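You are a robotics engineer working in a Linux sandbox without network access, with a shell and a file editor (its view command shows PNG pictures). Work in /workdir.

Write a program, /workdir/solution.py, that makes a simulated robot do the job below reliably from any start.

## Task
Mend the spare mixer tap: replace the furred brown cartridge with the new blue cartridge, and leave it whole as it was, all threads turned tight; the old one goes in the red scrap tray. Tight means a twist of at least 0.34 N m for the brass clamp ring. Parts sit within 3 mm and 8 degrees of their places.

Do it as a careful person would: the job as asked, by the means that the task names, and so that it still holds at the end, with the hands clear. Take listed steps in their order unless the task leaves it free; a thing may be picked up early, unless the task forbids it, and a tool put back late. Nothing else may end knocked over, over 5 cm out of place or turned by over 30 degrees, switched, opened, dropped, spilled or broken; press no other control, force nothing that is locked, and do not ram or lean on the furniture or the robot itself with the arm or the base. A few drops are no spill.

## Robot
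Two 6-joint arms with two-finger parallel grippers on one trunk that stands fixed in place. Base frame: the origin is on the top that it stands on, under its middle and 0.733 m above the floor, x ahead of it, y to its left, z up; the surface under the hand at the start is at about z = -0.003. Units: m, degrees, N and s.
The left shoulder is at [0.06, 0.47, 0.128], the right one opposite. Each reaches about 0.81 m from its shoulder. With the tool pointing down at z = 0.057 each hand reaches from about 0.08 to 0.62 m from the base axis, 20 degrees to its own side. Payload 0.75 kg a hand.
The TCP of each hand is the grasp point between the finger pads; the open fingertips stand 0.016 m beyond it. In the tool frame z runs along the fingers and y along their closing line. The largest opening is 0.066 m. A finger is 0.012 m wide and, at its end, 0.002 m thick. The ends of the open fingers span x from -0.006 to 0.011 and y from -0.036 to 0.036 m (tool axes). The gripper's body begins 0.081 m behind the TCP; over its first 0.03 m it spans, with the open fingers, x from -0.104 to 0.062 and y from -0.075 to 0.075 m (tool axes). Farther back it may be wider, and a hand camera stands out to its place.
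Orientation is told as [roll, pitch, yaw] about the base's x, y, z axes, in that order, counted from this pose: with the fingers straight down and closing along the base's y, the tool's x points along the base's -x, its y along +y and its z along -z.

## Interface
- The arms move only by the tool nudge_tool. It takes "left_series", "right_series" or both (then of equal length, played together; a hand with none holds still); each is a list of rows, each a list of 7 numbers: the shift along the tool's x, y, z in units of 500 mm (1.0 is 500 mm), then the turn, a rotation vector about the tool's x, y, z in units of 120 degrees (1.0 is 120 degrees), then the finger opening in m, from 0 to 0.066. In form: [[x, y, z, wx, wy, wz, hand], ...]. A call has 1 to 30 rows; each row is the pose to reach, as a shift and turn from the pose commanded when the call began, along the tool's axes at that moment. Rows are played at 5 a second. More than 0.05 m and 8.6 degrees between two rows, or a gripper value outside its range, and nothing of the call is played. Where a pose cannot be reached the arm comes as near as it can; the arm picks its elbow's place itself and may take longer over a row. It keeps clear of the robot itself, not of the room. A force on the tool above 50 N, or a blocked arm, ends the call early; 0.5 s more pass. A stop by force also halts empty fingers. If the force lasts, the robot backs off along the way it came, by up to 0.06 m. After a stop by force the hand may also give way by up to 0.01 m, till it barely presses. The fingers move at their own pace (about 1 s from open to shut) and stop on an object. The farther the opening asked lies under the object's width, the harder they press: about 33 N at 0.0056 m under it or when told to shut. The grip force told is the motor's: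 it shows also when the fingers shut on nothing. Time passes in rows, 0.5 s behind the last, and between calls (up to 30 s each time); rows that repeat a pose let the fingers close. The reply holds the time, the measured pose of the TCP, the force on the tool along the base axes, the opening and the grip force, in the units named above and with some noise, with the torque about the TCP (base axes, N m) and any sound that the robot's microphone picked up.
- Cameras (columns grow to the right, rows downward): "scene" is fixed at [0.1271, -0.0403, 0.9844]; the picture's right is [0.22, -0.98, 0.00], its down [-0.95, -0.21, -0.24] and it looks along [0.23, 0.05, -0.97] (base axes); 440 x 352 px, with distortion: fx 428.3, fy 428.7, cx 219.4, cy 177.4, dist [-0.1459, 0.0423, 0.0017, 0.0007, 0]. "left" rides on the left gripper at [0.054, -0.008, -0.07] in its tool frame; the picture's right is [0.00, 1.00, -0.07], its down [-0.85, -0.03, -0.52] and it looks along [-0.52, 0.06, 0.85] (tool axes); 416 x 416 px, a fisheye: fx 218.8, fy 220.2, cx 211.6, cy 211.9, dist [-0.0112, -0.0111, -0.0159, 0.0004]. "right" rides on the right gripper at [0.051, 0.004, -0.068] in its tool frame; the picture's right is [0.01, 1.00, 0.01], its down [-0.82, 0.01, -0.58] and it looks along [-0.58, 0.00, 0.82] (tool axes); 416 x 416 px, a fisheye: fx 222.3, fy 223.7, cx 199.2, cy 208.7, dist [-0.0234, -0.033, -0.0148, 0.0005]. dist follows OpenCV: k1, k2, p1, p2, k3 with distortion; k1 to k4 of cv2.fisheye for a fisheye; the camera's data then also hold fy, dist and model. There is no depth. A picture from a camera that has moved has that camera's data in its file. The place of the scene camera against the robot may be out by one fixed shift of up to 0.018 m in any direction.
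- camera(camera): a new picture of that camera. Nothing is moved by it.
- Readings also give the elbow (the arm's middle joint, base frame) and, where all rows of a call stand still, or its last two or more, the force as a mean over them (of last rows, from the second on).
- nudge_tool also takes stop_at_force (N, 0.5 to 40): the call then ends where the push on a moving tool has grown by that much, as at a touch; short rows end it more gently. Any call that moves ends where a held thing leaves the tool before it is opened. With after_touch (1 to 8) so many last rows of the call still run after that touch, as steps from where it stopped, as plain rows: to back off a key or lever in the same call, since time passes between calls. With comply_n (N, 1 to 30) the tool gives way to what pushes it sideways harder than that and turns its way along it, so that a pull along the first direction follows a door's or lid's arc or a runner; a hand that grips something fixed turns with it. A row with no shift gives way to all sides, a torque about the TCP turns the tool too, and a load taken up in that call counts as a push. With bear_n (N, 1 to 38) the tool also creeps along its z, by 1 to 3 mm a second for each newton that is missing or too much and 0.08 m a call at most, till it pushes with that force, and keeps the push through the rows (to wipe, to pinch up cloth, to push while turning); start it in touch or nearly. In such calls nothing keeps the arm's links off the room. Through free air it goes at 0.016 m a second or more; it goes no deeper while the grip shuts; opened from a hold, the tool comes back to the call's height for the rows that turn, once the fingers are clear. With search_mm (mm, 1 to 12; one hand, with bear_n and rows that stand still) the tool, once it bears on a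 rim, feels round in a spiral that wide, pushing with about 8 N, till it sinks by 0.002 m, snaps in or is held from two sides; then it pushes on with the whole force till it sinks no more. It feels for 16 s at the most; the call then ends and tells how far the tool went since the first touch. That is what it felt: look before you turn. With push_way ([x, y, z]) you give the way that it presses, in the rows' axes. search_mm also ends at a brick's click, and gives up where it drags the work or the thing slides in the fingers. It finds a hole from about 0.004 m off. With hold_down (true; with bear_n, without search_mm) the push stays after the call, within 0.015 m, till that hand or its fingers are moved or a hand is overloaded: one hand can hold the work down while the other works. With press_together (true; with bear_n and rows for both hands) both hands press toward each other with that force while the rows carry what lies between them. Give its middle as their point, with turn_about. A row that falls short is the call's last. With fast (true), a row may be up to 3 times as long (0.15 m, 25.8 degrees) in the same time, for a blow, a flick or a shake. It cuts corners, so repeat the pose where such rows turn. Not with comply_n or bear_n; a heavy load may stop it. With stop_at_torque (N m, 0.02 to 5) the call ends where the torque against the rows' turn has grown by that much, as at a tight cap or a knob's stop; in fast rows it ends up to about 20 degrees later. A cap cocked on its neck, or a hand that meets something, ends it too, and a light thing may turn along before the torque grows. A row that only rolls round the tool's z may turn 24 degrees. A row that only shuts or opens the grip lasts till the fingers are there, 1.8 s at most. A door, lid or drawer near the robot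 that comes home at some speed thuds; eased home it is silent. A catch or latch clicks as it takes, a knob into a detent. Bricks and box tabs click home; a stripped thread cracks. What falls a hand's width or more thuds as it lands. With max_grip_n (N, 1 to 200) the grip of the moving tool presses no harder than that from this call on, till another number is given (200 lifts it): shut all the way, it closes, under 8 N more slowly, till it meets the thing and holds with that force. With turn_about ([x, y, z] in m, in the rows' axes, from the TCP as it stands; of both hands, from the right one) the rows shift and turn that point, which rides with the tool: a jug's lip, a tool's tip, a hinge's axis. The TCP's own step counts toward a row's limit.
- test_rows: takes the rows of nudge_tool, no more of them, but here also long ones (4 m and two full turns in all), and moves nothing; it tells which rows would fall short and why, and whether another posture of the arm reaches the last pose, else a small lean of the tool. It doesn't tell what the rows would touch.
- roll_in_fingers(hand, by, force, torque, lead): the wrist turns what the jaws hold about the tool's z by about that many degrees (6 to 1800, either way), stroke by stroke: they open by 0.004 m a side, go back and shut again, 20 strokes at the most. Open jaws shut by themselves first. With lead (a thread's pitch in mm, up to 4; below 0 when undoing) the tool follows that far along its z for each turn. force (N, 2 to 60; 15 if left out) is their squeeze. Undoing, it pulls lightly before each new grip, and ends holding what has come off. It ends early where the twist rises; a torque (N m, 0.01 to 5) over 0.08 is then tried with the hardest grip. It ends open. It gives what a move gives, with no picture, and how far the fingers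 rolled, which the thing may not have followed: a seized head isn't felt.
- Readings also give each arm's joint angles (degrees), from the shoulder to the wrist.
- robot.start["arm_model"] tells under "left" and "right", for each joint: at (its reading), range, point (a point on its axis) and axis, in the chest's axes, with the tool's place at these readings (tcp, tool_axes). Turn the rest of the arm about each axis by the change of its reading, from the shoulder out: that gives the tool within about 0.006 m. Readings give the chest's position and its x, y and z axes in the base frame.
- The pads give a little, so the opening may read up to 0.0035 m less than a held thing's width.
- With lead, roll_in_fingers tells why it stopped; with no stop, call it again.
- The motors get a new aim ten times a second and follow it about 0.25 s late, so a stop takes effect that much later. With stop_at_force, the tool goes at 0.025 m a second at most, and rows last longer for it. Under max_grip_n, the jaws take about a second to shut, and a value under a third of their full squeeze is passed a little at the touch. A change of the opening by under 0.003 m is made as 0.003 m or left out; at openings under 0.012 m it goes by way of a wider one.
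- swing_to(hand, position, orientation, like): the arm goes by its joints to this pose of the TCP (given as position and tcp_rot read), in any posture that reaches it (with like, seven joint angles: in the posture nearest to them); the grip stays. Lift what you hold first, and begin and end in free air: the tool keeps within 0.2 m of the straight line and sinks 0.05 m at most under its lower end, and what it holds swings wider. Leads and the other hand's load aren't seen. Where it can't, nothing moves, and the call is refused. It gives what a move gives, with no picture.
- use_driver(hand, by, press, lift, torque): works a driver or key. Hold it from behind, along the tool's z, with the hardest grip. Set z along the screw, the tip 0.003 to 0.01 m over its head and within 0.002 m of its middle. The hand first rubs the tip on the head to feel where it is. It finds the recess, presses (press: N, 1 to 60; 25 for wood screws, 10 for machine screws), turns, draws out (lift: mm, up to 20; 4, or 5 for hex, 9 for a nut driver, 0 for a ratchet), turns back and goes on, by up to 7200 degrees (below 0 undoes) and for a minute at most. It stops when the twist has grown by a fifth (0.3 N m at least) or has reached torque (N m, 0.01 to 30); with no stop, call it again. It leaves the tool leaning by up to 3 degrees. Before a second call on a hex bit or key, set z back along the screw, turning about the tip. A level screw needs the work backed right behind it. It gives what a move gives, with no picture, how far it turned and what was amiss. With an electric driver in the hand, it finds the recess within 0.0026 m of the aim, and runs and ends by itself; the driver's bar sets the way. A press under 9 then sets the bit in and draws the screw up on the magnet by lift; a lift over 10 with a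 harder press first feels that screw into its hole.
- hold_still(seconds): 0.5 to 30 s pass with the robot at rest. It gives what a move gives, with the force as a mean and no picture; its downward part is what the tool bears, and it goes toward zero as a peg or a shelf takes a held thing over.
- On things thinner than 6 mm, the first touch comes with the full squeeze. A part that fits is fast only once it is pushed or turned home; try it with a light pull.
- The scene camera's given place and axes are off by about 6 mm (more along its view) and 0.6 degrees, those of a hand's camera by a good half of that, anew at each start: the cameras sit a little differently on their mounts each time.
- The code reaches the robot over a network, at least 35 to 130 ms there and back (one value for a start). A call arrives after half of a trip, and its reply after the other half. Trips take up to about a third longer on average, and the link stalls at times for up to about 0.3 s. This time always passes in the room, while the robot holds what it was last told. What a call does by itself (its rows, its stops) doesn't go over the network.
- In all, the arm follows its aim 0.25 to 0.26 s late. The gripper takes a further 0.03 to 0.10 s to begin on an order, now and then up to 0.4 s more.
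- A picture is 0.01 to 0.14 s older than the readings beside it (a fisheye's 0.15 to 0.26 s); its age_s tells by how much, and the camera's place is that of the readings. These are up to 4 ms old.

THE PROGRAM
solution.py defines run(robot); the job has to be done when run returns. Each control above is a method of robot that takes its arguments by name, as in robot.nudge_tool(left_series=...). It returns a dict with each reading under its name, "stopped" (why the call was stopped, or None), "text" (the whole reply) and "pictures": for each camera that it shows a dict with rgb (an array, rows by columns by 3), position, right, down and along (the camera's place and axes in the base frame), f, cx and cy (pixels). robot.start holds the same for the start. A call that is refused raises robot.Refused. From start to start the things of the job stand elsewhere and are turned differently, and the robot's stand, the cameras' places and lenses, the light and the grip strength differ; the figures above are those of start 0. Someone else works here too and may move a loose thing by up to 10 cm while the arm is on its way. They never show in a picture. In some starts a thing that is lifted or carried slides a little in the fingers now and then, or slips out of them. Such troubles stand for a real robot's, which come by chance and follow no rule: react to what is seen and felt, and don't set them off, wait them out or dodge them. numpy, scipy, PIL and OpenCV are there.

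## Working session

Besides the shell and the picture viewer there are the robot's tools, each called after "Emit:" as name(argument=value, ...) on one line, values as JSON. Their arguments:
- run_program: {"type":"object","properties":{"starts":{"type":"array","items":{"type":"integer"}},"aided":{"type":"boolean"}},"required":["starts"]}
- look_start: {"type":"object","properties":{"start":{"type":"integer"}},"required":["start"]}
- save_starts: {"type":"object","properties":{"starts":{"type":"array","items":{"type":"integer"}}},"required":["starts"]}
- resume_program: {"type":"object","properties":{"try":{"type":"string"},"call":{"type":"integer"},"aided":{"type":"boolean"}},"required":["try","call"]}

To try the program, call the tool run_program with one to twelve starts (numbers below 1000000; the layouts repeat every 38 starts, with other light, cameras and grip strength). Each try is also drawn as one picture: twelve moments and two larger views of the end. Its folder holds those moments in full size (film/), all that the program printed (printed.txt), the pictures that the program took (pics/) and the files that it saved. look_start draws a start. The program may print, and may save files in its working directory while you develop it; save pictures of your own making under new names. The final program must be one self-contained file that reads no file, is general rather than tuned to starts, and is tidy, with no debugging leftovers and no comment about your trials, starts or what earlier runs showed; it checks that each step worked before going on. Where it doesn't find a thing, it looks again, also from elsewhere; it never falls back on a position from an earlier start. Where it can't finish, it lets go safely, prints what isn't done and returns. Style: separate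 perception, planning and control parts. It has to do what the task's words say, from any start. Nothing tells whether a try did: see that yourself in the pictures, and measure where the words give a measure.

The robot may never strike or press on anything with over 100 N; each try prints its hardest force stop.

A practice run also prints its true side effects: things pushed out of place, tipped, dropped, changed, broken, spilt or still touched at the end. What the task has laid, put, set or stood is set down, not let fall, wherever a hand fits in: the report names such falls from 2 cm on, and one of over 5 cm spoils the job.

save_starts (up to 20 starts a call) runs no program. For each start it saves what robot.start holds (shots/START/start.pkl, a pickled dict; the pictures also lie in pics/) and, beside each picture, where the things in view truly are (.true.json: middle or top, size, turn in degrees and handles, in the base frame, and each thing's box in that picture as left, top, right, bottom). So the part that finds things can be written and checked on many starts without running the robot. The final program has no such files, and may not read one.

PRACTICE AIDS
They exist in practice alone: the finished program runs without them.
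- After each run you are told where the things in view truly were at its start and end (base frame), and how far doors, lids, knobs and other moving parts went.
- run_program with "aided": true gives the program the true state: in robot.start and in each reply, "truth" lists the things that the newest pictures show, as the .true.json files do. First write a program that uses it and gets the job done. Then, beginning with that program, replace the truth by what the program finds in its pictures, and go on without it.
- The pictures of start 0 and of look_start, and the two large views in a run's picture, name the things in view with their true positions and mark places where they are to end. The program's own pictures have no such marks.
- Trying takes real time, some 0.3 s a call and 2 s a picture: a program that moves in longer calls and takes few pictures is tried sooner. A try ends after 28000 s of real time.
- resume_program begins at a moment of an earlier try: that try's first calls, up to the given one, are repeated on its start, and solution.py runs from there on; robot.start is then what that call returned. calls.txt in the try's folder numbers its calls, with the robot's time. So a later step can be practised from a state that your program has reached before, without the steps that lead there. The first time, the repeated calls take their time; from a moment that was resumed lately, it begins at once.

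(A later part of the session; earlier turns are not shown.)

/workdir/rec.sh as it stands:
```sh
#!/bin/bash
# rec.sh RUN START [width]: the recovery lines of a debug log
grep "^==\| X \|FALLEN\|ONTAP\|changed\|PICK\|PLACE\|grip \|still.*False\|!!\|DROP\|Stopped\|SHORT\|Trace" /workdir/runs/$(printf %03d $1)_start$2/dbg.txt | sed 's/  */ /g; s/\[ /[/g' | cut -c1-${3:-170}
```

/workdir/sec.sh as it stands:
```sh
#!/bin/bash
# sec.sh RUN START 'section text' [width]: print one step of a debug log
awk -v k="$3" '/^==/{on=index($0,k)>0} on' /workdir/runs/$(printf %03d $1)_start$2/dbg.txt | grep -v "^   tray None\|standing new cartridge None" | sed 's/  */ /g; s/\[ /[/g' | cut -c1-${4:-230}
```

```bash
cd /workdir && cat src/e_plan.py src/f_hand.py src/z_debug.py; cat dev/x6.py
```

```text
# ======================================================================================
# Planning
# ======================================================================================

HEADROOM = 28 * MM
LEAST_ELBOW_BEND, LEAST_WRIST_BEND = np.radians([33, 15])
EASY_LEAN, MOST_LEAN = 30, 47
FIT, STAND_UP, LAY_DOWN, SHIFT = range(4)      # what a grasp on a loose part is good for


def tool_axes(yaw, lean=0):
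    """Fingers down, turned by yaw, then leant about their closing line so that they point ahead."""
    return turn("z", yaw) @ turn("y", -lean) @ DOWNWARD


def grasp_pose(scene, part, position, yaw, lean=0):
    """The tool's pose for holding an upright part whose underside is at this position."""
    tool = Pose(tool_axes(yaw, lean))
    pads = tool(PAD_MIDDLE)
    height = max(LOWEST_PADS, part.tips * scene.scale + pads[2] - tool(FINGERTIPS)[:, 2].min())
    return Pose(tool.R, position + height * UP - pads)


def opening_for(scene, part):
    return min(FULL_OPENING, 2 * part.radius * scene.scale + 20 * MM)


def travel_level(scene):
    """The height above which fingertips and held parts pass over everything on the board."""
    return max(piece[:, 2].max() for piece in scene.tap_pieces()) + HEADROOM


def within_reach(arm, pose):
    joints = arm.joints_for(pose)
    return (joints is not None and joints[Arm.ELBOW] > LEAST_ELBOW_BEND and joints[Arm.WRIST] > LEAST_WRIST_BEND
            and np.abs(arm.limits - joints).min() > np.radians(10))


def tap_grasp(scene, arm, part):
    """Yaw and lean of the tool for taking a part off the tap or fitting it."""
    direction = arm.bearing(scene.tap.p)[1]
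    for lean, limit in itertools.product(range(0, MOST_LEAN, 3), (0, 15) if part is LEVER else (0, 30, 90)):
        yaw = scene.tap.yaw + np.clip(direction - scene.tap.yaw, -limit, limit)
        if within_reach(arm, grasp_pose(scene, part, scene.on_axis(part.seat).p, yaw, lean)):
            return yaw, lean
    raise Failure(f"the {part.name} is out of reach")


def gripper_points(scene, part):
    return np.vstack([cloud(finger_pieces(opening_for(scene, part)) + GRIPPER_BODY, 40), *GRIPPER_BODY])


def safe_tilt(part):
    """The tilt from which a part that is let go surely settles upright."""
    return 8 if part.height > 2 * part.radius else 25


def suits_lever(spin, slant, purpose):
    """Whether a grasp keeps clear of the lever's arm, and has it level when the lever is laid down."""
    off_arm = abs(wrap(spin - 90, 180))
    if purpose == LAY_DOWN and off_arm > 15:
        return False
    return abs(slant) >= 66 if off_arm < 50 else not EASY_LEAN < abs(slant) < 135


def grasp_choices(scene, arm, part, purpose):
    """The grasps that serve a purpose: the tool's spin about the part's axis, its slant against it, and a cost."""
    if purpose == FIT:
        yaw, lean = tap_grasp(scene, arm, part)
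        spins = {yaw - scene.tap.yaw + change: 0.2 * abs(change) * (part is COVER)
                 for change in ([0] if part is LEVER else range(-180, 180, 15))}
        if part is NEW:
            spins = {spin: 0 for spin in range(0, 360, 15) if abs(wrap(spin, 90)) <= 15}
        return [(spin, slant, spins[spin]) for spin in spins for slant in range(lean, max(lean, EASY_LEAN) + 1, 3)]
    limit = MOST_LEAN + {STAND_UP: safe_tilt(part), LAY_DOWN: 90, SHIFT: 180}[purpose]
    return [(spin, slant, 0) for spin in range(0, 360, 15) for slant in range(-180, 180, 3)
            if abs(slant) <= limit and (part is not LEVER or suits_lever(spin, slant, purpose))]


def best_grasp(scene, arm, part, pose, purpose):
    """The roomiest and straightest grasp on a loose part, as the tool's pose in the part's frame, or None."""
    floor = scene.body(part, pose)[:, 2].min()
    room, gripper = scene.obstacles(part, floor + 3 * MM), gripper_points(scene, part)
    corners = np.vstack([FINGERTIPS + [0, side * opening_for(scene, part), 0] for side in (-0.5, 0.5)] + GRIPPER_BODY)
    options = []
    for spin, slant, cost in grasp_choices(scene, arm, part, purpose):
        grasp = grasp_pose(scene, part, 0, spin, slant)
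        tool = pose @ grasp
        lean, cant = 180 - tool.tilt, abs(np.degrees(np.arcsin(tool.R[2, 1])))
        if lean <= MOST_LEAN and cant < 25 and tool(corners)[:, 2].min() > floor + 2 * MM:
            clear = room(tool(gripper), 18 * MM)
            off_board = max(0, -scene.board_margin(tool(corners)).min() / MM - 100)
            if clear > 3 * MM:
                cost += 0.01 * abs(tool.yaw) + 0.08 * abs(slant) + 0.12 * lean + 0.2 * cant + 0.1 * off_board
                options.append((clear / MM - cost, grasp))
    return next((grasp for grasp in by_merit(options) if within_reach(arm, pose @ grasp)), None)


def release_pose(scene, part, in_hand):
    """A held part's pose when it is set down at the origin: as nearly upright as the tool's lean allows."""
    spin = in_hand.inverse.yaw
    slant = np.degrees(np.arctan2(-in_hand.R[0, 2], -in_hand.R[2, 2]))
    beyond = abs(slant) - MOST_LEAN - 5
    if beyond <= safe_tilt(part):
        tilt = np.clip(abs(slant) - EASY_LEAN, 0, safe_tilt(part))
    else:
        tilt = 90 if beyond <= 90 and (part is not LEVER or abs(wrap(spin - 90, 180)) < 23) else 180
    pose = Pose(turn("zy", [-spin, np.copysign(tilt, slant)]))
    return pose.raised(-scene.body(part, pose)[:, 2].min())


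def parking_place(scene, arm, part, in_hand, fitter):
    """A held part's pose at a free place on the board, from where it can go on its way to the fitter's arm."""
    room, release = scene.obstacles(part), release_pose(scene, part, in_hand)
    gripper = (release @ in_hand.inverse)(gripper_points(scene, part))
    body = cloud(scene.placed(part.pieces, release), 60)
    purpose = (FIT, STAND_UP, LAY_DOWN)[round(release.tilt / 90)]
    taker = fitter if purpose == FIT else arm
    options = []
    for spot in board_grid(scene, -part.radius - 12 * MM, 12 * MM).reshape(-1, 3):
        distances = np.array([arm.bearing(spot)[0], taker.bearing(spot)[0]])
        if distances.min() < 0.24 or distances.max() > 0.62 or flat_length(spot) < 0.2 or room([spot], 1) < 35 * MM:
            continue
        merit = (0.2 * min(scene.board_margin(spot), 55 * MM) - 0.02 * flat_length(spot - scene.tap.p)
                 - 0.1 * max(0, distances.max() - 0.48))
        for yaw in range(-180, 180, 30):
            frame = upright(spot, yaw)
            clear = min(room(frame(body), 35 * MM), 2 * room(frame(gripper), 20 * MM))
            if clear > 12 * MM:
                options.append((merit + clear - 0.02 * MM * abs(yaw), frame @ release))
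    places = (pose for pose in by_merit(options) if within_reach(arm, pose @ in_hand.inverse))
    places = list(itertools.islice(places, 0, 300, 5))
    if not places:
        raise Failure(f"there is no free place for the {part.name}")
    return next((pose for pose in places if best_grasp(scene, taker, part, scene.at_rest(part, pose, 45), purpose)),
                places[0])


def is_free(scene, part, place):
    return scene.obstacles(part)(cloud(scene.placed(part.pieces, place), 60), 12 * MM) >= 12 * MM


def tray_place(scene, arm, in_hand):
    """The held part's pose on the tray's floor, with the hand pointing away from its shoulder."""
    return upright(scene.tray(TRAY_FLOOR * UP), arm.bearing(scene.tray.p)[1] - in_hand.inverse.yaw)


def viewpoint(arm, place, height, aside=0, roll=0):
    """A pose this high above a place, and as nearly over it as can be, that points the tool at it."""
    frame = upright(place, arm.bearing(place)[1])
    for back in np.arange(0, 0.3, 0.02):
        slant = np.degrees([-np.arctan2(back, height), -np.arctan2(aside, np.hypot(back, height))])
        pose = frame @ Pose(turn("YXZ", [*slant, roll]) @ DOWNWARD, [-back, aside, height])
        if within_reach(arm, pose):
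            return pose
    raise Failure("a place cannot be looked at")


def lookouts(scene):
    """Places to look at so that the whole board has been seen."""
    ahead, left, behind, right = scene.board_sides - 60 * MM
    return scene.board([(x, y, 0) for y in np.linspace(left, -right, 4) for x in (ahead, -behind)])


# ======================================================================================
# Control
# ======================================================================================

TOUCH = 4.5       # N beyond friction that count as a contact


class Hand:
    """Moves one arm and its gripper.

    The joints are springs with friction: each stands still while its command leads its reading
    by an angle within its slack. Fine moves up and down are made by the shoulder with the elbow
    at rest, so they run true, and the shoulder's lead beyond its slack gauges the force.
    """
    SLACK = np.radians([[-0.25, -0.2, -0.8, -0.2, -0.15, -0.25], [0.15, 0.2, 0.05, 0.2, 0.25, 0.25]])
    SHOULDER_SAG = np.radians([4.5, 1.0])                   # per metre of reach
    SHOULDER_STIFFNESS = 260                                # N m per radian
    SWEEP = np.array([2, 2, 1.3, 1, 1, 1])                  # how much each joint's turn fills a row
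    STEERING = np.radians([0.55, 0, 0, 0.9, 0.8, 1.0])      # the most lead that steering builds up

    def __init__(self, robot, side):
        self.robot, self.side, self.arm = robot, side, Arm(robot.start, side)
        self.outward = 1 if side == "left" else -1
        self.extra_slack = np.zeros(2)
        self.held = self.in_hand = self.grip_width = self.sound = None
        self.read(robot.start)
        self.command, self.opening = self.joints, FULL_OPENING
        self.mount = self.pose.inverse @ View(robot.start["pictures"][side]).read

    @property
    def pose(self):
        return self.arm.true_pose(self.joints)

    @property
    def part_pose(self):
        return self.pose @ self.in_hand

    @property
    def tip(self):
        """The point of the tool that is steered: a held part's underside, else the fingers' end."""
        return self.in_hand.p if self.held else FINGERTIPS.mean(0)

    @property
    def lead(self):
        return self.command - self.joints

    def height_above(self, goal):
        return self.pose(self.tip)[2] - goal(self.tip)[2]

    def slack(self, joints):
        """Each joint's lead when it turns backward (first row) and forward, which lowers the hand."""
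        slack, reach = self.SLACK.copy(), self.arm.bearing(self.arm.true_pose(joints).p)[0]
        slack[:, Arm.SHOULDER] += self.extra_slack - self.SHOULDER_SAG * min(reach, 0.56)
        return slack

    # ---- Calls to the robot

    def read(self, reply):
        tool = Pose(turn("xyz", reply[f"{self.side}_tcp_rot"]) @ DOWNWARD, reply[f"{self.side}_position"])
        rounded = np.radians(reply[f"{self.side}_joint angles"])[Arm.JOINTS]
        joints = self.arm.solve(tool, rounded)
        self.joints = rounded if joints is None else joints
        self.width = reply[f"{self.side}_gripper_width"]
        self.twist = abs(reply[f"{self.side}_ft_torque"][2])
        self.stopped = reply["stopped"]
        if self.stopped:
            self.command = self.joints
        self.sound = [self.sound, *re.findall("snap|pop", str(reply.get("heard")))][-1]
        if self.held and (self.width < self.grip_width - 4 * MM or "left the tool" in str(self.stopped)):
            part, self.held = self.held, None
            raise Dropped(f"the {part.name} slipped out of the fingers")

    def picture(self):
        self.read(self.robot.hold_still(seconds=0.5))
        view = View(self.robot.camera(camera=self.side)["pictures"][self.side])
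        view.pose = self.pose @ self.mount
        view.hidden |= view.cover([self.pose(piece) for piece in finger_pieces(self.width + 2 * MM)], 0)
        return view

    def aim(self, lead):
        """Command the joints to these angles ahead of their readings."""
        self.command = self.joints + lead
        pose = self.arm.chain(self.command)[0]
        self.read(self.robot.swing_to(
            hand=self.side, position=pose.p.tolist(), like=np.insert(np.degrees(self.command), 2, 0).tolist(),
            orientation=Rotation.from_matrix(pose.R @ DOWNWARD).as_euler("xyz", degrees=True).tolist()))

    def play(self, commands, **options):
        """Run through joint commands, five a second; tells whether that went without a stop."""
        for first in range(0, len(commands), 30):
            origin, batch = self.arm.chain(self.command)[0].inverse, commands[first:first + 30]
            steps = [origin @ self.arm.chain(joints)[0] for joints in batch]
            rows = [np.r_[step.p / 0.5, np.degrees(rotvec(step.R)) / 120, self.opening].tolist() for step in steps]
            self.command = batch[-1]
            self.read(self.robot.nudge_tool(**{f"{self.side}_series": rows}, **options))
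            if self.stopped:
                return False
        return True

    # ---- Moves through free air

    def over(self, goal, height):
        """The pose from which the shoulder alone lowers the tool by this much onto the goal."""
        joints = self.arm.joints_for(goal)
        if joints is None:
            raise Failure(f"a place is out of the {self.side} arm's reach")
        return self.arm.true_pose(self.arm.hinged(joints, goal.raised(height), self.tip))

    def move(self, goal):
        """Go to a pose along a straight line, to within some millimetres."""
        start, end = self.pose, self.arm.joints_for(goal)
        if end is None:
            raise Failure(f"a place is out of the {self.side} arm's reach")
        travel = goal.p - start.p
        count = int(max(np.linalg.norm(travel) / (25 * MM), np.degrees(np.abs(end - self.joints).sum()) / 7)) + 1
        last, lead, commands = self.joints, self.slack(self.joints).mean(0), [self.command]
        for share in np.arange(1, count + 1) / count:
            joints = self.arm.brought_to(self.joints + share * (end - self.joints), start.p + share * travel)
            backward, forward = self.slack(joints)
            moves = np.abs(joints - last) > 0.1 * (forward - backward)
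            lead = np.where(moves, np.where(joints > last, forward, backward), lead)
            last = np.where(moves, joints, last)
            rows = int(np.degrees(np.abs(last + lead - commands[-1]) @ self.SWEEP) / 8.5) + 1
            commands += list(np.linspace(commands[-1], last + lead, rows + 1)[1:])
        if not self.play(commands[1:] + commands[-1:]):
            raise Failure(f"the {self.side} arm was stopped")

    # ---- Fine moves

    def relax(self):
        self.aim(self.slack(self.joints).mean(0))

    def steered(self, error):
        """Leads that work off a joint error sideways and leave the shoulder and the elbow at ease."""
        limit = self.STEERING + np.abs(error)
        return np.where(self.STEERING > 0, np.clip(self.lead + 0.7 * error, -limit, limit),
                        self.slack(self.joints).mean(0))

    def settle(self, goal, tolerance):
        """Work the tip sideways till it is this nearly in line with its place at the goal."""
< truncated lines 307-316 >
...rift = 2 * down - 1, -np.radians(0.2), [self.extra_slack[down]] * 2
        for _ in range(90):
            left = way * self.height_above(goal)
            if left < 0.7 * MM or until():
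                return True
            advance = np.clip(left, 1.5 * MM, step)
            error = self.arm.hinged(self.joints, goal.raised(way * (left - advance)), self.tip) - self.joints
            levers = -self.arm.chain(self.joints)[1][2]
            lead = self.steered(error)
            lead[Arm.SHOULDER] = self.slack(self.joints)[down, Arm.SHOULDER] + way * excess + error[Arm.SHOULDER]
            lead[Arm.ELBOW] += way * max(excess, 0) * levers[Arm.ELBOW] / levers[Arm.SHOULDER]
            self.aim(lead)
            excess = way * (self.lead - self.slack(self.joints)[down])[Arm.SHOULDER]
            if left - way * self.height_above(goal) > 0.6 * advance and excess < np.radians(0.7):
                drift.append(np.clip(self.extra_slack[down] + way * excess, *np.radians([-0.7, 0.7])))
                excess -= way * (np.median(drift[-7:]) - self.extra_slack[down])
                self.extra_slack[down] = np.median(drift[-7:])
            elif self.stopped or self.SHOULDER_STIFFNESS * excess / max(levers[Arm.SHOULDER], 0.45) > force:
                break
        return False

    def home_in(self, goal):
        if abs(self.height_above(goal)) > 1.5 * MM:
            self.slide(goal, 2 * MM)
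        self.settle(goal, 0.5 * MM)

    def press(self, force, until=lambda: False):
        return self.slide(self.pose.raised(-25 * MM), 2 * MM, force, until)

    def roll(self, degrees, pace=20, **options):
        """Turn the wrist alone, anticlockwise from above, by `pace` degrees a row."""
        way = -np.sign(self.arm.axes[Arm.ROLL] @ self.arm.tool.R[:, 2]) * np.eye(6)[Arm.ROLL]
        angles = np.linspace(0, np.radians(degrees), int(np.ceil(abs(degrees) / pace)) + 1)[1:]
        return self.play([self.command + angle * way for angle in angles], **options)

    # ---- The fingers

    def set_fingers(self, opening):
        self.held = None
        self.relax()
        self.opening = opening
        self.play([self.command])

    def grip(self, part, scale):
        """Shut the fingers; tells whether they stop at this part's width."""
        self.set_fingers(0.0)
        return abs(self.width + MM - 2 * part.radius * scale) < 4 * MM

    def take_over(self, part, pose):
        """From now on steer and watch the gripped part, which has this pose."""
        in_hand = self.pose.inverse @ pose
        self.held, self.in_hand, self.grip_width = part, Pose(in_hand.R, in_hand.p * [1, 0, 1]), self.width


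# ---------------- debugging wrapper (not in the final program)
import pickle, time, copy, traceback
np.set_printoptions(precision=1, suppress=True, linewidth=220)
import builtins
_OUT = []
def print(*a):
    t = ' '.join(map(str, a)); _OUT.append(t)
    if not t.startswith((' ', '==')): builtins.print(t[-200:] if t.startswith('Trace') else t[:130])
_LOG = []; _T = {}; _J = []; _CALLS = []; _TR = []
_KEY = {'old cartridge': 'brown', 'new cartridge': 'new blue', 'cartridge in the bore': 'new blue', "cartridge's collar": 'new blue', 'clamp ring': 'ring', 'cover': 'cover', 'lever': 'lever'}
def _pp(P): return None if P is None else (P.R, P.p)
def _snap(sc):
    return sc and dict(tap=_pp(sc.tap), scale=sc.scale, board=_pp(sc.board), board_sides=sc.board_sides, tray=_pp(sc.tray), tray_sides=sc.tray_sides,
                       fitted={p.name: _pp(q) for p, q in sc.fitted.items()}, loose={p.name: _pp(q) for p, q in sc.loose.items()})
def _tt(key):
    return next((t for n, t in _T.items() if key in n), None)
def _ttap():
    t = _tt('spare mixer')
    if not t: return None, None
    s = sum(t['size']) / 0.42
    return upright([*t['centre'][:2], t['foot_top_z'][0]], t['yaw'] + 90) @ Pose(p=[0.03023 * s, 0, 0]), s
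def _true_rel(part):
    tap, s = _ttap(); t = _tt('brown' if part is SUNK and OLD in _J[0].scene.fitted else _KEY[part.name])
    if not (tap and t): return ''
    if t['tilt'] > 12: return f'TRUE centre {tap.inverse(t["centre"]) / s / MM} y{t["yaw"] + 90 - tap.yaw:.0f} t{t["tilt"]}'
    P = upright([*t['centre'][:2], t['centre'][2] - t['size'][2] / 2], t['yaw'] + 90)
    if part is LEVER: P = P @ Pose(p=[0.03135 * s, 0, 0])
    P = tap.inverse @ P
    return f'TRUE {P.p / s / MM} y{P.yaw:.0f} t{t["tilt"]}'
def _rel(P):
    sc = _J[0].scene; P = sc.tap.inverse @ P
    return f'{P.p / sc.scale / MM} y{P.yaw:.1f} t{P.tilt:.1f}'
class _Robot:
    def __init__(s, r): s.r = r; s.start = r.start; s.Refused = r.Refused; s.n = 0; s.t = 0
    def __getattr__(s, name):
        def call(**kw):
            rep = getattr(s.r, name)(**kw); s.n += 1; s.t = rep.get('time', s.t)
            if name == 'camera':
                _T.clear(); _T.update({t['name']: t for t in rep.get('truth') or [] if 'centre' in t})
                _LOG.append(dict(side=kw['camera'], pic=rep['pictures'][kw['camera']], truth=dict(_T), call=s.n))
            else:
                s.last = rep
                if rep.get('heard') or rep['stopped']: print(f'      !! call {s.n} t={s.t}', rep.get('heard') or '', rep['stopped'] or '')
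            return rep
        return call
def _wrap(owner, name, after=None, before=None):
    f = getattr(owner, name) if owner else globals()[name]
    def g(*a, **k):
        c = before(*a, **k) if before else None
        r = f(*a, **k)
        if after: after(r, c, *a, **k)
        return r
    if owner: setattr(owner, name, g)
    else: globals()[name] = g
def _b_pic(r, c, h):
    _LOG[-1].update(joints=h.joints, tool=_pp(h.pose), mount=_pp(h.mount), width=h.width, held=h.held and h.held.name, in_hand=_pp(h.in_hand), scene=_snap(_J[0].scene))
_wrap(Hand, 'picture', _b_pic)
_wrap(Hand, 'read', lambda r, c, h, rep: hasattr(h, 'command') and _CALLS.append(dict(n=h.robot.n, side=h.side, q=h.joints, c=h.command, p=h.pose.p, tip=h.pose(h.tip), F=rep[h.side + '_contact_force'], T=rep[h.side + '_ft_torque'], w=h.width, held=h.held and h.held.name)))
_wrap(None, 'adjust', lambda r, c, *a, **k: _TR.append(f'{r[1]}/{r[0]}'))
_wrap(None, 'measure_held', lambda r, c, *a, **k: _TR.append(f'held {r[1]:.2f} d{r[0] and (r[0].p - a[4].p) / MM}'))
def _a_look(v, c, j, h, *a, **k):
    g = c[0].gap(h.pose); t = c[1].gap(j.scene.tap); _LOG[-1].update(after=_pp(v.pose), scene_after=_snap(j.scene), in_hand_after=_pp(h.in_hand))
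    print(f'   look#{len(_LOG) - 1} c{h.robot.n} {h.side[0]} d{g[:3] / MM}{np.degrees(g[3:])} tap{t[:2] / MM}{np.degrees(t[5]):.1f}', *_TR,
          f'| {_rel(h.part_pose)} {_true_rel(h.held)}' if h.held else '')
_wrap(Job, 'look', _a_look, lambda j, h, *a, **k: (_TR.clear(), h.pose, j.scene.tap)[1:])
_wrap(Job, 'still_there', lambda r, c, j, v, p: print('   still', p.name, r, _rel(j.scene.loose[p]), _true_rel(p), *_SH), lambda *a: _SH.clear())
_wrap(None, 'find_new_cartridge', lambda r, c, sc, v: r and print('   new', _rel(r), _true_rel(NEW), *_SH), lambda *a: _SH.clear())
def _a_found(r, c, sc, vs, p, place=None):
    print('   FALLEN' if place is not None else '   ONTAP', f'#{len(_LOG) - 1}', p.name, '' if place is None else _rel(Pose(p=place)), '->', r[0] and _rel(r[0]), f'{r[1]:.2f}', _true_rel(p))
    _LOG[-1].update(search=(p.name, place, _snap(sc)))
_wrap(None, 'find_fallen', _a_found); _wrap(None, 'find_on_tap', _a_found)
_wrap(None, 'changed_places', lambda r, c, *a: print('   changed', *[_rel(Pose(p=p))[:-10] for p in r]))
_wrap(Job, 'pick_up', None, lambda j, h, p, g: print('   PICK', h.side, p.name, f'spin {g.yaw:.0f} slant {180 - g.tilt:.0f}', np.degrees(h.arm.joints_for(j.scene.loose[p] @ g))))
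_wrap(None, 'parking_place', lambda r, c, sc, arm, p, ih, *a: print('   PLACE', _rel(r), np.degrees(arm.joints_for(r @ ih.inverse)), f'{time.process_time() - c:.1f}s'), lambda *a: time.process_time())
_SH = []
_wrap(None, 'with_slot_known', lambda r, c, *a: print('   slot', _rel(r), _true_rel(NEW)))
_wrap(None, 'fit_outline', lambda r, c, *a, **k: _SH.append(f'{r[1]:.2f}'))
def _a_tray(r, c, sc, v):
    tap, s = _ttap(); t = _tt('tray')
    print('   tray', r and (_rel(r[0]), r[1][:2] / MM), tap and t and tap.inverse(t['centre']) / s / MM)
_wrap(None, 'find_tray', _a_tray)
def _a_slide(r, c, h, goal, *a, **k):
    C = _CALLS[c:]; sc = _J[0].scene; dz = - sc.level
    print(f'   slide c{h.robot.n} {r} n{len(C)} r{h.arm.bearing(goal.p)[0]:.2f} to {(goal(h.tip)[2] + dz) / sc.scale / MM:.0f} xs{np.degrees(h.extra_slack)} dev{max([flat_length(x["tip"] - goal(h.tip)) for x in C] + [0]) / MM:.1f} el{np.degrees(C[-1]["q"][2] - _CALLS[c - 1]["q"][2]) if C else 0:.1f}:',
          *[f'{(x["tip"][2] + dz) / sc.scale / MM:.1f}/{np.degrees(x["c"] - x["q"])[1]:.1f}' for x in C[-(5 if r else 10):]], f'F{C[-1]["F"]}' if C else '')
_wrap(Hand, 'slide', _a_slide, lambda *a, **k: len(_CALLS))
_wrap(Hand, 'settle', lambda r, c, h, g, tol: len(_CALLS) - c > 5 and print(f'   settle n{len(_CALLS) - c} {(g(h.tip) - h.pose(h.tip))[:2] / MM}'), lambda *a, **k: len(_CALLS))
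_wrap(Hand, 'grip', lambda r, c, h, p, s: print(f'   grip {p.name} {r} w{h.width / MM:.1f} ratio {h.width / 2 / p.radius / (_ttap()[1] or s):.3f}', _true_rel(p)))
_wrap(Hand, 'roll', lambda r, c, h, d, *a, **k: h.opening == 0 and print(f'   roll {d:.0f} {r} yaw {h.pose.yaw:.1f} T{h.twist} z{h.pose.p[2] / MM:.1f} lead{np.degrees(h.lead)}'))
_wrap(Job, 'inspect', lambda r, c, j, h, p, *a: print('   inspect', p.name, r, f'dz{j.scene.fitted[p].p[2] / MM:.1f} y{j.scene.fitted[p].yaw:.1f}', *_SH, _true_rel(p)), lambda *a: _SH.clear())
def _a_move(r, c, h, goal):
    g = h.pose.gap(goal)
    if np.linalg.norm(g[:3]) > 12 * MM or np.degrees(np.linalg.norm(g[3:])) > 4: print(f'   MOVE SHORT c{h.robot.n}', goal.p / MM, g[:3] / MM, np.degrees(g[3:]), 'q', np.degrees(h.joints), 'lead', np.degrees(h.lead), h.robot.last['text'][:150].replace('\n', ' '))
_wrap(Hand, 'move', _a_move)
def _a_survey(sc, c, shots):
    tap, s = _ttap()
    print('   survey', sc.tap.p / MM, round(sc.tap.yaw, 1), f'scale {sc.scale:.4f}', sc.board_sides / MM, tap and f'TRUE {tap.p / MM} {tap.yaw:.0f} {s:.4f} ratio {sc.scale / s:.4f}', len(shots))
    for a in dict.fromkeys(x[1] for x in shots): print('     errors', np.degrees(a.errors[:6]), a.errors[6:] / MM)
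    print('     resid', np.array([np.linalg.norm(v.pose.gap(a.true_pose(q) @ m)[:3]) / MM for v, a, q, m in shots]))
_wrap(None, 'survey', _a_survey)
_steps = Job.steps
_STATES = {}; _RESUME = None; _EXPERIMENT = None
_PARTS = {p.name: p for p in (OLD, NEW, SUNK, COLLAR, RING, COVER, LEVER)}
import io, base64
_BIG = {}
def _dump(j):
    def plain(o):
        if isinstance(o, Part): return ('@part', o.name)
        if isinstance(o, _Robot): return ('@robot',)
        if isinstance(o, Hand) and o.side in seen: return ('@hand', o.side)
        if isinstance(o, Hand): seen.add(o.side)
        if type(o).__name__ in ('Job', 'Hand', 'Arm', 'Scene', 'Pose'): return ('@obj', type(o).__name__, {k: plain(v) for k, v in vars(o).items()})
        if isinstance(o, dict): return ('@dict', [(plain(k), plain(v)) for k, v in o.items()])
        if isinstance(o, (list, tuple)): return ('@list', [plain(v) for v in o])
        if isinstance(o, np.ndarray) and o.size > 9999: return _BIG.setdefault(id(o), o.astype(np.float16))
        return copy.deepcopy(o)
    seen = set(); return plain(j)
def _load(o, robot, hands):
    if isinstance(o, np.ndarray) and o.dtype == np.float16: return o.astype(np.float32)
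    if not isinstance(o, tuple): return o
    if o[0] == '@part': return _PARTS[o[1]]
    if o[0] == '@robot': return robot
    if o[0] == '@hand': return hands[o[1]]
    if o[0] == '@dict': return {_load(k, robot, hands): _load(v, robot, hands) for k, v in o[1]}
    if o[0] == '@list': return [_load(v, robot, hands) for v in o[1]]
    x = hands[o[2]['side']] if o[1] == 'Hand' else _J[0] if o[1] == 'Job' else Scene(None) if o[1] == 'Scene' else object.__new__(globals()[o[1]])
    vars(x).update({k: _load(v, robot, hands) for k, v in o[2].items()}); return x
def _named(j):
    _J.append(j); steps = _steps(j)
    def mk(n, f):
        def g():
            _STATES[n] = (j.left.robot.n, _dump(j))
            print(f'== {n} (call {j.left.robot.n}, t {j.left.robot.t}, cpu {time.process_time():.0f})')
            if _EXPERIMENT and _EXPERIMENT[0] in n: _EXPERIMENT[1](j); raise SystemExit
            f()
            if _STOP and _STOP in n: raise SystemExit
        return n, g
    if _RESUME:
        name, (j.left.robot.n, state) = pickle.loads(base64.b64decode(_RESUME))
        _load(state, j.left.robot, dict(left=j.left, right=j.right)); steps = steps[[n for n, f in steps].index(name):]
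    return [mk(n, f) for n, f in steps]
Job.steps = _named
def _halt(j):
    h = j.active; h.held = None; h.set_fingers(FULL_OPENING); j.rise(h)
    for a in (0.05, -0.05): h.move(viewpoint(h.arm, j.scene.tap.p + [0, 0.05 * h.outward, 0], 0.24, a)); j.look(h)
    r = h.robot.r.camera(camera='scene'); _T.update({t['name']: t for t in r.get('truth') or [] if 'centre' in t})
_read = Hand.read
def _rd(h, rep):
    part = getattr(h, 'held', None)
    try: _read(h, rep)
    except Dropped:
        where = _rel(h.part_pose)
        if _HALT: _halt(_J[0])
        print('DROP', part.name, 'at', where, _true_rel(part) if _HALT else '')
        raise SystemExit if _HALT else Dropped(part.name + ' dropped')
Hand.read = _rd
_HALT = False
_run = run
_STOP = None
def run(robot):
    r = _Robot(robot)
    if _RESUME: r.start = dict(robot.start, pictures={s: robot.camera(camera=s)['pictures'][s] for s in ('left', 'right')})
    try: _run(r)
    except SystemExit: pass
    except Exception: print(traceback.format_exc())
    finally:
        print(' END calls', r.n, 'pics', len(_LOG), 't', r.t); open('dbg.txt', 'w').write('\n'.join(_OUT) + '\n')
        pickle.dump(dict(log=_LOG, calls=_CALLS, states=_STATES, start={k: v for k, v in robot.start.items()}), open('dbg.pkl', 'wb'))
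import os
_rng = np.random.default_rng(int.from_bytes(os.urandom(4), 'big'))
_TODROP = {LEVER, COVER, RING, OLD, NEW}
_ONAXIS = 0.4
def _dropper(name):
    f = getattr(Job, name)
    def g(j, h, *a):
        sc, part = j.scene, h.held
        if part not in _TODROP: return f(j, h, *a)
        _TODROP.discard(part)
        d, a = _rng.uniform(12, 105) * MM * (_rng.uniform() > _ONAXIS), np.radians(_rng.uniform(60, 135)) * h.outward
        P = upright(sc.tap([d * np.cos(a), d * np.sin(a), 0 if d else part.seat]), h.pose.yaw - h.in_hand.inverse.yaw)
        j.go_over(h, P @ h.in_hand.inverse); j.look(h); before = _true_rel(part)
        h.set_fingers(h.width + 6 * MM); h.robot.hold_still(seconds=2)
        r = h.robot.r.camera(camera='scene'); _T.update({t['name']: t for t in r.get('truth') or [] if 'centre' in t})
        print(' X', part.name, before, '->', _true_rel(part))
        raise Dropped(part.name + ' let fall')
    setattr(Job, name, g)
for _n in ('park', 'scrap', 'fit'): _dropper(_n)
```

```bash
cd /workdir && ./rec.sh 43 111 | head -70; cat runs/043_start111/printed.txt; ls runs/043_start111
```

```text
== look over the work (call 0, t 0, cpu 0)
== take off the lever (call 76, t 209.5, cpu 14)
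 grip lever True w44.2 ratio 0.974 TRUE [-0.7 -0.1 119.3] y-0 t0
 !! call 124 t=261.2 pop 
 PLACE [-7.8 137.7 0. ] y1.5 t0.0 [49.1 15.2 111.9 -2.8 55.1 48.7] 1.9s
== take off the cover (call 167, t 301.8, cpu 18)
 grip cover True w57.0 ratio 0.977 TRUE [-0.6 0.1 77.7] y-0 t0
 !! call 205 t=336.6 pop 
 PLACE [52.5 190.3 0. ] y-27.2 t0.0 [37. 17.4 108.4 -3.7 56.4 7.2] 1.4s
== undo the clamp ring (call 256, t 385.3, cpu 21)
 grip clamp ring True w49.9 ratio 0.982 TRUE [0.3 0.1 83.7] y-0 t0
 grip clamp ring True w48.5 ratio 0.955 TRUE [-0.6 0.1 84.6] y-99 t0
 grip clamp ring True w48.5 ratio 0.955 TRUE [0.3 0.1 85.6] y139 t0
 grip clamp ring True w48.5 ratio 0.955 TRUE [0.3 0.1 86.5] y18 t0
 grip clamp ring True w48.5 ratio 0.955 TRUE [0.3 0.1 87.4] y-103 t0
== lay the clamp ring aside (call 391, t 517.4, cpu 23)
 X clamp ring TRUE [-0.7 3.8 160.5] y136 t11 -> TRUE [-0.6 0.1 88.3] y162 t0
 changed
 ONTAP #53 clamp ring -> [1. 0.5 90. ] y0.0 t0.8 0.48 TRUE [-0.6 0.1 88.3] y162 t0
 grip clamp ring True w48.8 ratio 0.961 TRUE [-0.6 0.1 88.3] y162 t0
 PLACE [-51.8 206.5 0. ] y2.9 t0.0 [46.2 2.2 131.1 -3.7 48.6 46.3] 1.9s
== put the old cartridge in the tray (call 521, t 705.9, cpu 32)
 grip old cartridge True w31.3 ratio 0.965 TRUE [-0.6 0.1 69.4] y-0 t1
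 grip old cartridge True w31.3 ratio 0.965 TRUE [0.3 0.1 75.9] y-0 t1
== put in the new cartridge (call 666, t 844.9, cpu 35)
 PICK left new cartridge spin -15 slant 0 [43.2 26.9 88.5 -4.4 66.9 16. ]
 grip new cartridge True w31.1 ratio 0.959 TRUE [79.6 116.8 0. ] y-8 t0
 X new cartridge TRUE [-1.7 3.8 114.7] y-8 t5 -> TRUE centre [53.5 -144.3 14.8] y168 t90
 changed [40.6 -142.3 11.2]
 FALLEN #85 new cartridge [41.7 -141.7 11.2] y2.9 t0.0 -> [20.9 -139.9 13.8] y76.4 t88.6 0.43 TRUE centre [53.5 -144.3 14.8] y168 t90
 ONTAP #87 new cartridge -> None 0.15 TRUE centre [53.5 -144.3 14.8] y168 t90
 PICK right new cartridge spin -90 slant 45 [37.8 49. 63.4 30.2 97.6 45.9]
 grip new cartridge True w33.8 ratio 1.042 TRUE centre [53.5 -144.3 14.8] y168 t90
 PLACE [-106. -129.8 2.1] y-88.1 t8.0 [90.4 17.6 112.1 -46.9 58.1 117. ] 1.0s
 PICK left new cartridge spin -105 slant 0 [78.3 52.7 41.8 -4.3 87.4 -122.8]
 grip new cartridge True w31.1 ratio 0.959 TRUE [-105.4 -127.6 0. ] y-96 t0
== turn the new cartridge onto its key (call 926, t 1247.2, cpu 58)
 grip cartridge in the bore True w31.1 ratio 0.959 TRUE [-0.6 0.1 82.3] y109 t1
 grip cartridge in the bore True w31.1 ratio 0.959 TRUE [0.3 0.1 82.3] y176 t1
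 grip cartridge's collar True w21.2 ratio 0.943 TRUE [0.3 0.1 82.3] y178 t1
== screw on the clamp ring (call 1051, t 1347.8, cpu 59)
 PICK left clamp ring spin 45 slant 0 [46.6 1.5 131.6 -4.1 49.3 92.4]
 grip clamp ring True w50.1 ratio 0.986 TRUE [-53.1 204.7 -0.5] y166 t0
 grip clamp ring True w49.7 ratio 0.978 TRUE [0.3 0.1 88.3] y118 t0
 grip clamp ring True w49.7 ratio 0.978 TRUE [0.3 0.1 87.4] y-122 t0
 grip clamp ring True w49.7 ratio 0.978 TRUE [0.3 0.1 86.5] y-1 t0
 grip clamp ring True w49.9 ratio 0.982 TRUE [0.3 0.1 85.6] y119 t0
 grip clamp ring True w49.7 ratio 0.978 TRUE [-0.6 0.1 84.6] y-121 t0
 grip clamp ring True w50.1 ratio 0.986 TRUE [-0.6 0.1 83.7] y-0 t0
 !! call 1259 t=1580.6 stopped in row 3 (left hand): the torque grew by the amount asked; the commanded pose is now the measured one
== put on the cover (call 1273, t 1591.0, cpu 62)
 PICK left cover spin -0 slant 0 [37.1 16.9 108.6 -4.4 56.4 7.8]
 grip cover True w57.0 ratio 0.977 TRUE [52. 188.9 -0. ] y-27 t0
 !! call 1375 t=1688.5 stopped (left hand): the force on the tool passed its limit at 50 N (the readings are from after the stop); the commanded pose is now the measured 
 grip cover True w57.0 ratio 0.977 TRUE [-0.6 0.1 78.6] y-1 t0
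 !! call 1508 t=1789.6 stopped (left hand): the force on the tool passed its limit at 50 N (the readings are from after the stop); the commanded pose is now the measured 
 grip cover True w57.0 ratio 0.977 TRUE [-0.6 0.1 78.6] y-2 t0
 !! call 1641 t=1890.8 stopped (left hand): the force on the tool passed its limit at 50 N (the readings are from after the stop); the commanded pose is now the measured 
 grip cover True w56.8 ratio 0.973 TRUE [-0.6 1. 78.6] y-4 t0
 !! call 1774 t=1992.0 snap 
== put on the lever (call 1784, t 1999.4, cpu 69)
 PICK left lever spin -0 slant 0 [50.1 15.5 111.9 -4.4 55.2 51.4]
 grip lever True w44.2 ratio 0.974 TRUE [-8.3 136.8 -0. ] y2 t0
 !! call 1858 t=2072.8 snap 
== see that the old cartridge is still in the tray (call 1868, t 2080.4, cpu 72)
 still old cartridge False [46.1 -208.4 3.6] y14.1 t0.2 TRUE centre [-248.8 -156.7 6.5] y189 t90 0.03 0.03
 changed [213.6 -185.9 11.2] [173.8 -129.1 11.2] [165. -33.7 11.2] [193.3 -366.8 11.2] [-54.6 -36.1 11.2] [92.5 -413.2 11.2] [156.2 -426.8 11.2]
 FALLEN #173 old cartridge [214.5 -186.6 11.2] y2.3 t0.0 -> None 0.12 TRUE centre [-248.8 -156.7 6.5] y189 t90
 FALLEN #175 old cartridge [175. -129.8 11.2] y2.3 t0.0 -> None 0.16 TRUE centre [-248.8 -156.7 6.5] y189 t90
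 MOVE SHORT c1933 [391.5 1.1 205.5] [-1. -0.9 12. ] [0.4 -1.2 -0.1] q [63. 41.2 37.7 -23.5 88.6 15.1] lead [0.5 -3.3 -0.6 -1.1 0.4 0.3] time: 2253.8 left_position: [0.267
Note: clamp ring let fall.
Note: new cartridge let fall.
Stopped because the old cartridge was not found. Not done: see that the old cartridge is still in the tray, take the hands away.
calls.txt
dbg.pkl
dbg.txt
film
film.png
pics
printed.txt
solution.py
```

```bash
cd /workdir && ./sec.sh 43 111 'put the old' 200 | head -70; grep -n "   tray (" runs/043_start111/dbg.txt | sed 's/  */ /g' | cut -c1-140
```

```text
== put the old cartridge in the tray (call 521, t 705.9, cpu 32)
 look#61 c530 r d[0.6 -1.7 2.6][-0.1 0.1 -0.2] tap[0.2 0.3]-0.0 [124 51]/[129 59] 
 slide c539 True n6 r0.57 to 143 xs[0. -0.] dev2.4 el1.2: 162.6/-0.4 158.2/-0.4 153.2/-0.3 146.9/-0.1 136.9/-0.6 F[4.3, 8.5, 6.2]
 look#62 c541 r d[0.3 0.2 -0.4][-0.1 0.3 0. ] tap[-0. -0.2]-0.2 [119 39]/[127 40] 
 settle n6 [0.2 -0.2]
 slide c557 True n10 r0.57 to 94 xs[0. 0.1] dev1.8 el1.4: 115.5/-0.1 108.4/-0.3 105.0/-0.1 99.0/-0.1 91.1/-0.2 F[-6.9, -18.5, -3.8]
 look#63 c559 r d[-0.3 -0.1 -1.4][-0.2 0.2 0.1] tap[0.4 -0.1]0.1 [99 21]/[105 21] 
 look#64 c566 r d[0.5 -0.2 -0.1][0. 0.1 -0. ] tap[0.2 -0. ]0.0 [95 22]/[102 22] 
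 inspect old cartridge True dz-0.2 y2.5 0.43 TRUE [-0.6 0.1 69.4] y-0 t1
 grip old cartridge True w31.3 ratio 0.965 TRUE [-0.6 0.1 69.4] y-0 t1
 slide c579 True n11 r0.57 to 74 xs[0. 0.1] dev1.7 el0.2: 70.3/-4.0 70.2/-4.3 70.2/-4.5 70.1/-4.9 74.1/-5.3 F[-1.9, -2.5, -21.1]
 slide c587 False n8 r0.57 to 93 xs[0. 0.1] dev0.5 el0.5: 73.9/-2.6 73.9/-2.9 74.0/-3.2 75.1/-3.5 75.6/-3.7 75.6/-3.9 76.3/-4.1 76.3/-4.4 F[-3.7, -6.9, -22.1]
 slide c588 False n1 r0.57 to 53 xs[0. 0.1] dev0.5 el0.3: 76.0/-0.1 F[5.7, 15.4, 16.4]
 look#65 c592 r d[0.2 -0.2 0.1][-0.1 0.1 0. ] tap[0.3 -0. ]0.0 [96 24]/[104 24] 
 slide c594 True n2 r0.57 to 94 xs[0. 0.1] dev1.0 el0.2: 96.5/-0.1 91.6/-0.5 F[3.4, 6.0, 4.5]
 settle n15 [0.5 -0.4]
 look#66 c611 r d[0.3 -0.3 -0.1][-0. 0. -0.] tap[0.2 0. ]0.0 [97 23]/[105 24] 
 inspect old cartridge True dz6.2 y1.8 0.45 TRUE [0.3 0.1 75.9] y-0 t1
 grip old cartridge True w31.3 ratio 0.965 TRUE [0.3 0.1 75.9] y-0 t1
 slide c625 True n12 r0.57 to 80 xs[0. 0.1] dev4.1 el-0.4: 75.9/-4.3 75.8/-4.4 75.8/-4.8 77.6/-5.1 96.4/-4.1 F[2.1, 3.4, -6.6]
 slide c634 True n9 r0.57 to 115 xs[-0.2 0.1] dev4.0 el-0.4: 107.9/-2.9 110.5/-2.9 111.8/-2.9 114.0/-3.2 119.3/-2.9 F[13.1, 29.9, 6.8]
 slide c634 True n0 r0.57 to 119 xs[-0.2 0.1] dev0.0 el0.0: 
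 look#67 c636 r d[0.2 -0.3 0.3][0.1 0. -0.1] tap[-0.3 0. ]0.1 held 0.52 d[0.6 0.1 0.2] [103 34]/[108 35] | [2.8 4.2 119.3] y0.4 t3.9 TRUE [2.1 2.1 119.3] y-0 t4
 look#68 c640 r d[-0.6 0.9 -3.7][-0.1 0. 0.4] tap[-0.1 1.1]-0.3 held 0.51 d[-0. 0.2 -0.2] [38 46]/[52 52] | [44.8 -208.6 112.5] y17.1 t0.1 TRUE [43.7 -207.5 113.8] y18 t1
 look#69 c643 r d[-0.3 1.8 0.4][-0. -0. 0.3] tap[0. 0.]0.0 held 0.53 d[0.1 0. 0.3] [37 24]/[43 24] | [46.8 -208.4 30.8] y17.0 t1.4 TRUE [43.7 -208.5 32.4] y17 t3
 slide c655 False n12 r0.41 to -13 xs[-0.2 0. ] dev2.0 el0.1: 22.4/-0.3 20.0/-0.2 17.7/-0.1 13.5/-0.3 12.3/-0.1 9.5/-0.1 5.6/-0.2 3.2/-0.2 1.4/0.0 1.3/0.4 F[1.4, 0.5, 10.3]
 slide c664 True n7 r0.41 to 66 xs[-0.1 0. ] dev1.4 el-0.1: 41.1/-2.3 47.9/-2.2 55.6/-2.1 62.0/-2.1 66.9/-1.9 F[8.8, 7.8, -2.9]
 look#70 c666 r d[-0.2 -0.1 -0.1][-0. -0. -0.] tap[0. 0.]0.0 [38 32]/[44 32] 
 still old cartridge True [46.8 -208.6 2.8] y18.6 t0.1 TRUE [45.5 -207.5 3.7] y17 t0 0.55
6: tray ('[ 47. -210.1 0. ] y80.3 t0.0', array([53.6, 47.4])) [ 46.5 -208.4 10.2]
7: tray ('[ 46.4 -208.9 0. ] y81.3 t0.0', array([53.9, 47.7])) [ 46.5 -208.4 10.2]
8: tray ('[ 46.6 -208. 0. ] y79.5 t0.0', array([53.2, 47.2])) [ 46.5 -208.4 10.2]
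10: tray ('[ 48.4 -211.6 0. ] y81.3 t0.0', array([53.7, 47. ])) [ 46.5 -208.4 10.2]
12: tray ('[ 46.9 -209.5 0. ] y80.3 t0.0', array([53. , 47.2])) [ 46.5 -208.4 10.2]
31: tray ('[ 46.3 -207.5 0. ] y80.2 t0.0', array([53.3, 46.6])) [ 46.5 -208.4 10.2]
34: tray ('[ 47.3 -207.4 0. ] y80.3 t0.0', array([52.2, 47.7])) [ 46.5 -208.4 10.2]
37: tray ('[ 46.3 -207.3 0. ] y81.6 t0.0', array([52.7, 48.1])) [ 46.5 -208.4 10.2]
39: tray ('[ 47.4 -210.2 0. ] y79.5 t0.0', array([53.7, 47.9])) [ 46.5 -208.4 10.2]
57: tray ('[ 47.5 -207.1 0. ] y79.5 t0.0', array([51.9, 47. ])) [ 46.5 -208.4 10.2]
124: tray ('[ 48.1 -208.1 0. ] y80.2 t0.0', array([52.7, 46.9])) [ 46.5 -208.4 10.2]
127: tray ('[ 47.5 -208.4 0. ] y79.0 t0.0', array([53.6, 48.1])) [ 46.5 -208.4 10.2]
130: tray ('[ 47.5 -206.7 0. ] y80.4 t0.0', array([52.2, 47.7])) [ 46.5 -208.4 10.2]
132: tray ('[ 47.8 -210. 0. ] y80.4 t0.0', array([54.2, 48. ])) [ 46.5 -208.4 10.2]
143: tray ('[ 47.6 -208.7 0. ] y80.7 t0.0', array([53.3, 47.5])) [ 46.5 -208.4 10.2]
220: tray ('[ 46.2 -209.5 0. ] y80.0 t0.0', array([53.6, 48. ])) [ 46.5 -208.4 10.2]
224: tray ('[ 46.7 -209.7 0. ] y81.2 t0.0', array([55.3, 48.2])) [ 46.5 -208.4 10.2]
233: tray ('[ 47.4 -209. 0. ] y80.3 t0.0', array([55.7, 47.7])) [ 46.5 -208.4 10.2]
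263: tray ('[ -45.5 -187.8 0. ] y91.4 t0.0', array([52.5, 48. ])) [ -44.1 -186.5 10.2]
475: tray ('[ -43.4 -187.1 0. ] y91.5 t0.0', array([52.5, 46.5])) [ -44.1 -186.5 10.2]
484: tray ('[ -43.9 -186.2 0. ] y91.3 t0.0', array([52.5, 46.5])) [ -44.1 -186.5 10.2]
488: tray ('[ -45.7 -186.6 0. ] y91.3 t0.0', array([52.5, 48. ])) [ -44.1 -186.5 10.2]
490: tray ('[ -44.1 -187.3 0. ] y91.2 t0.0', array([52.5, 46.5])) [ -44.1 -186.5 10.2]
492: tray ('[ -45.6 -187.2 0. ] y91.4 t0.0', array([52.5, 48. ])) [ -44.1 -186.5 10.2]
522: tray ('[ -43.7 -186. 0. ] y91.4 t0.0', array([52.5, 46.5])) [ -44.1 -186.5 10.2]
526: tray ('[ -45.6 -186.5 0. ] y91.3 t0.0', array([52.5, 48. ])) [ -44.1 -186.5 10.2]
528: tray ('[ -44.1 -187.3 0. ] y91.2 t0.0', array([52.5, 46.5])) [ -44.1 -186.5 10.2]
530: tray ('[ -45.8 -187. 0. ] y91.2 t0.0', array([52.5, 48. ])) [ -44.1 -186.5 10.2]
548: tray ('[ -42.7 -188.1 0. ] y4.4 t0.0', array([46.7, 53.5])) [ -44.1 -186.5 10.2]
550: tray ('[ -45. -187.2 0. ] y91.3 t0.0', array([52.5, 48. ])) [ -44.1 -186.5 10.2]
```

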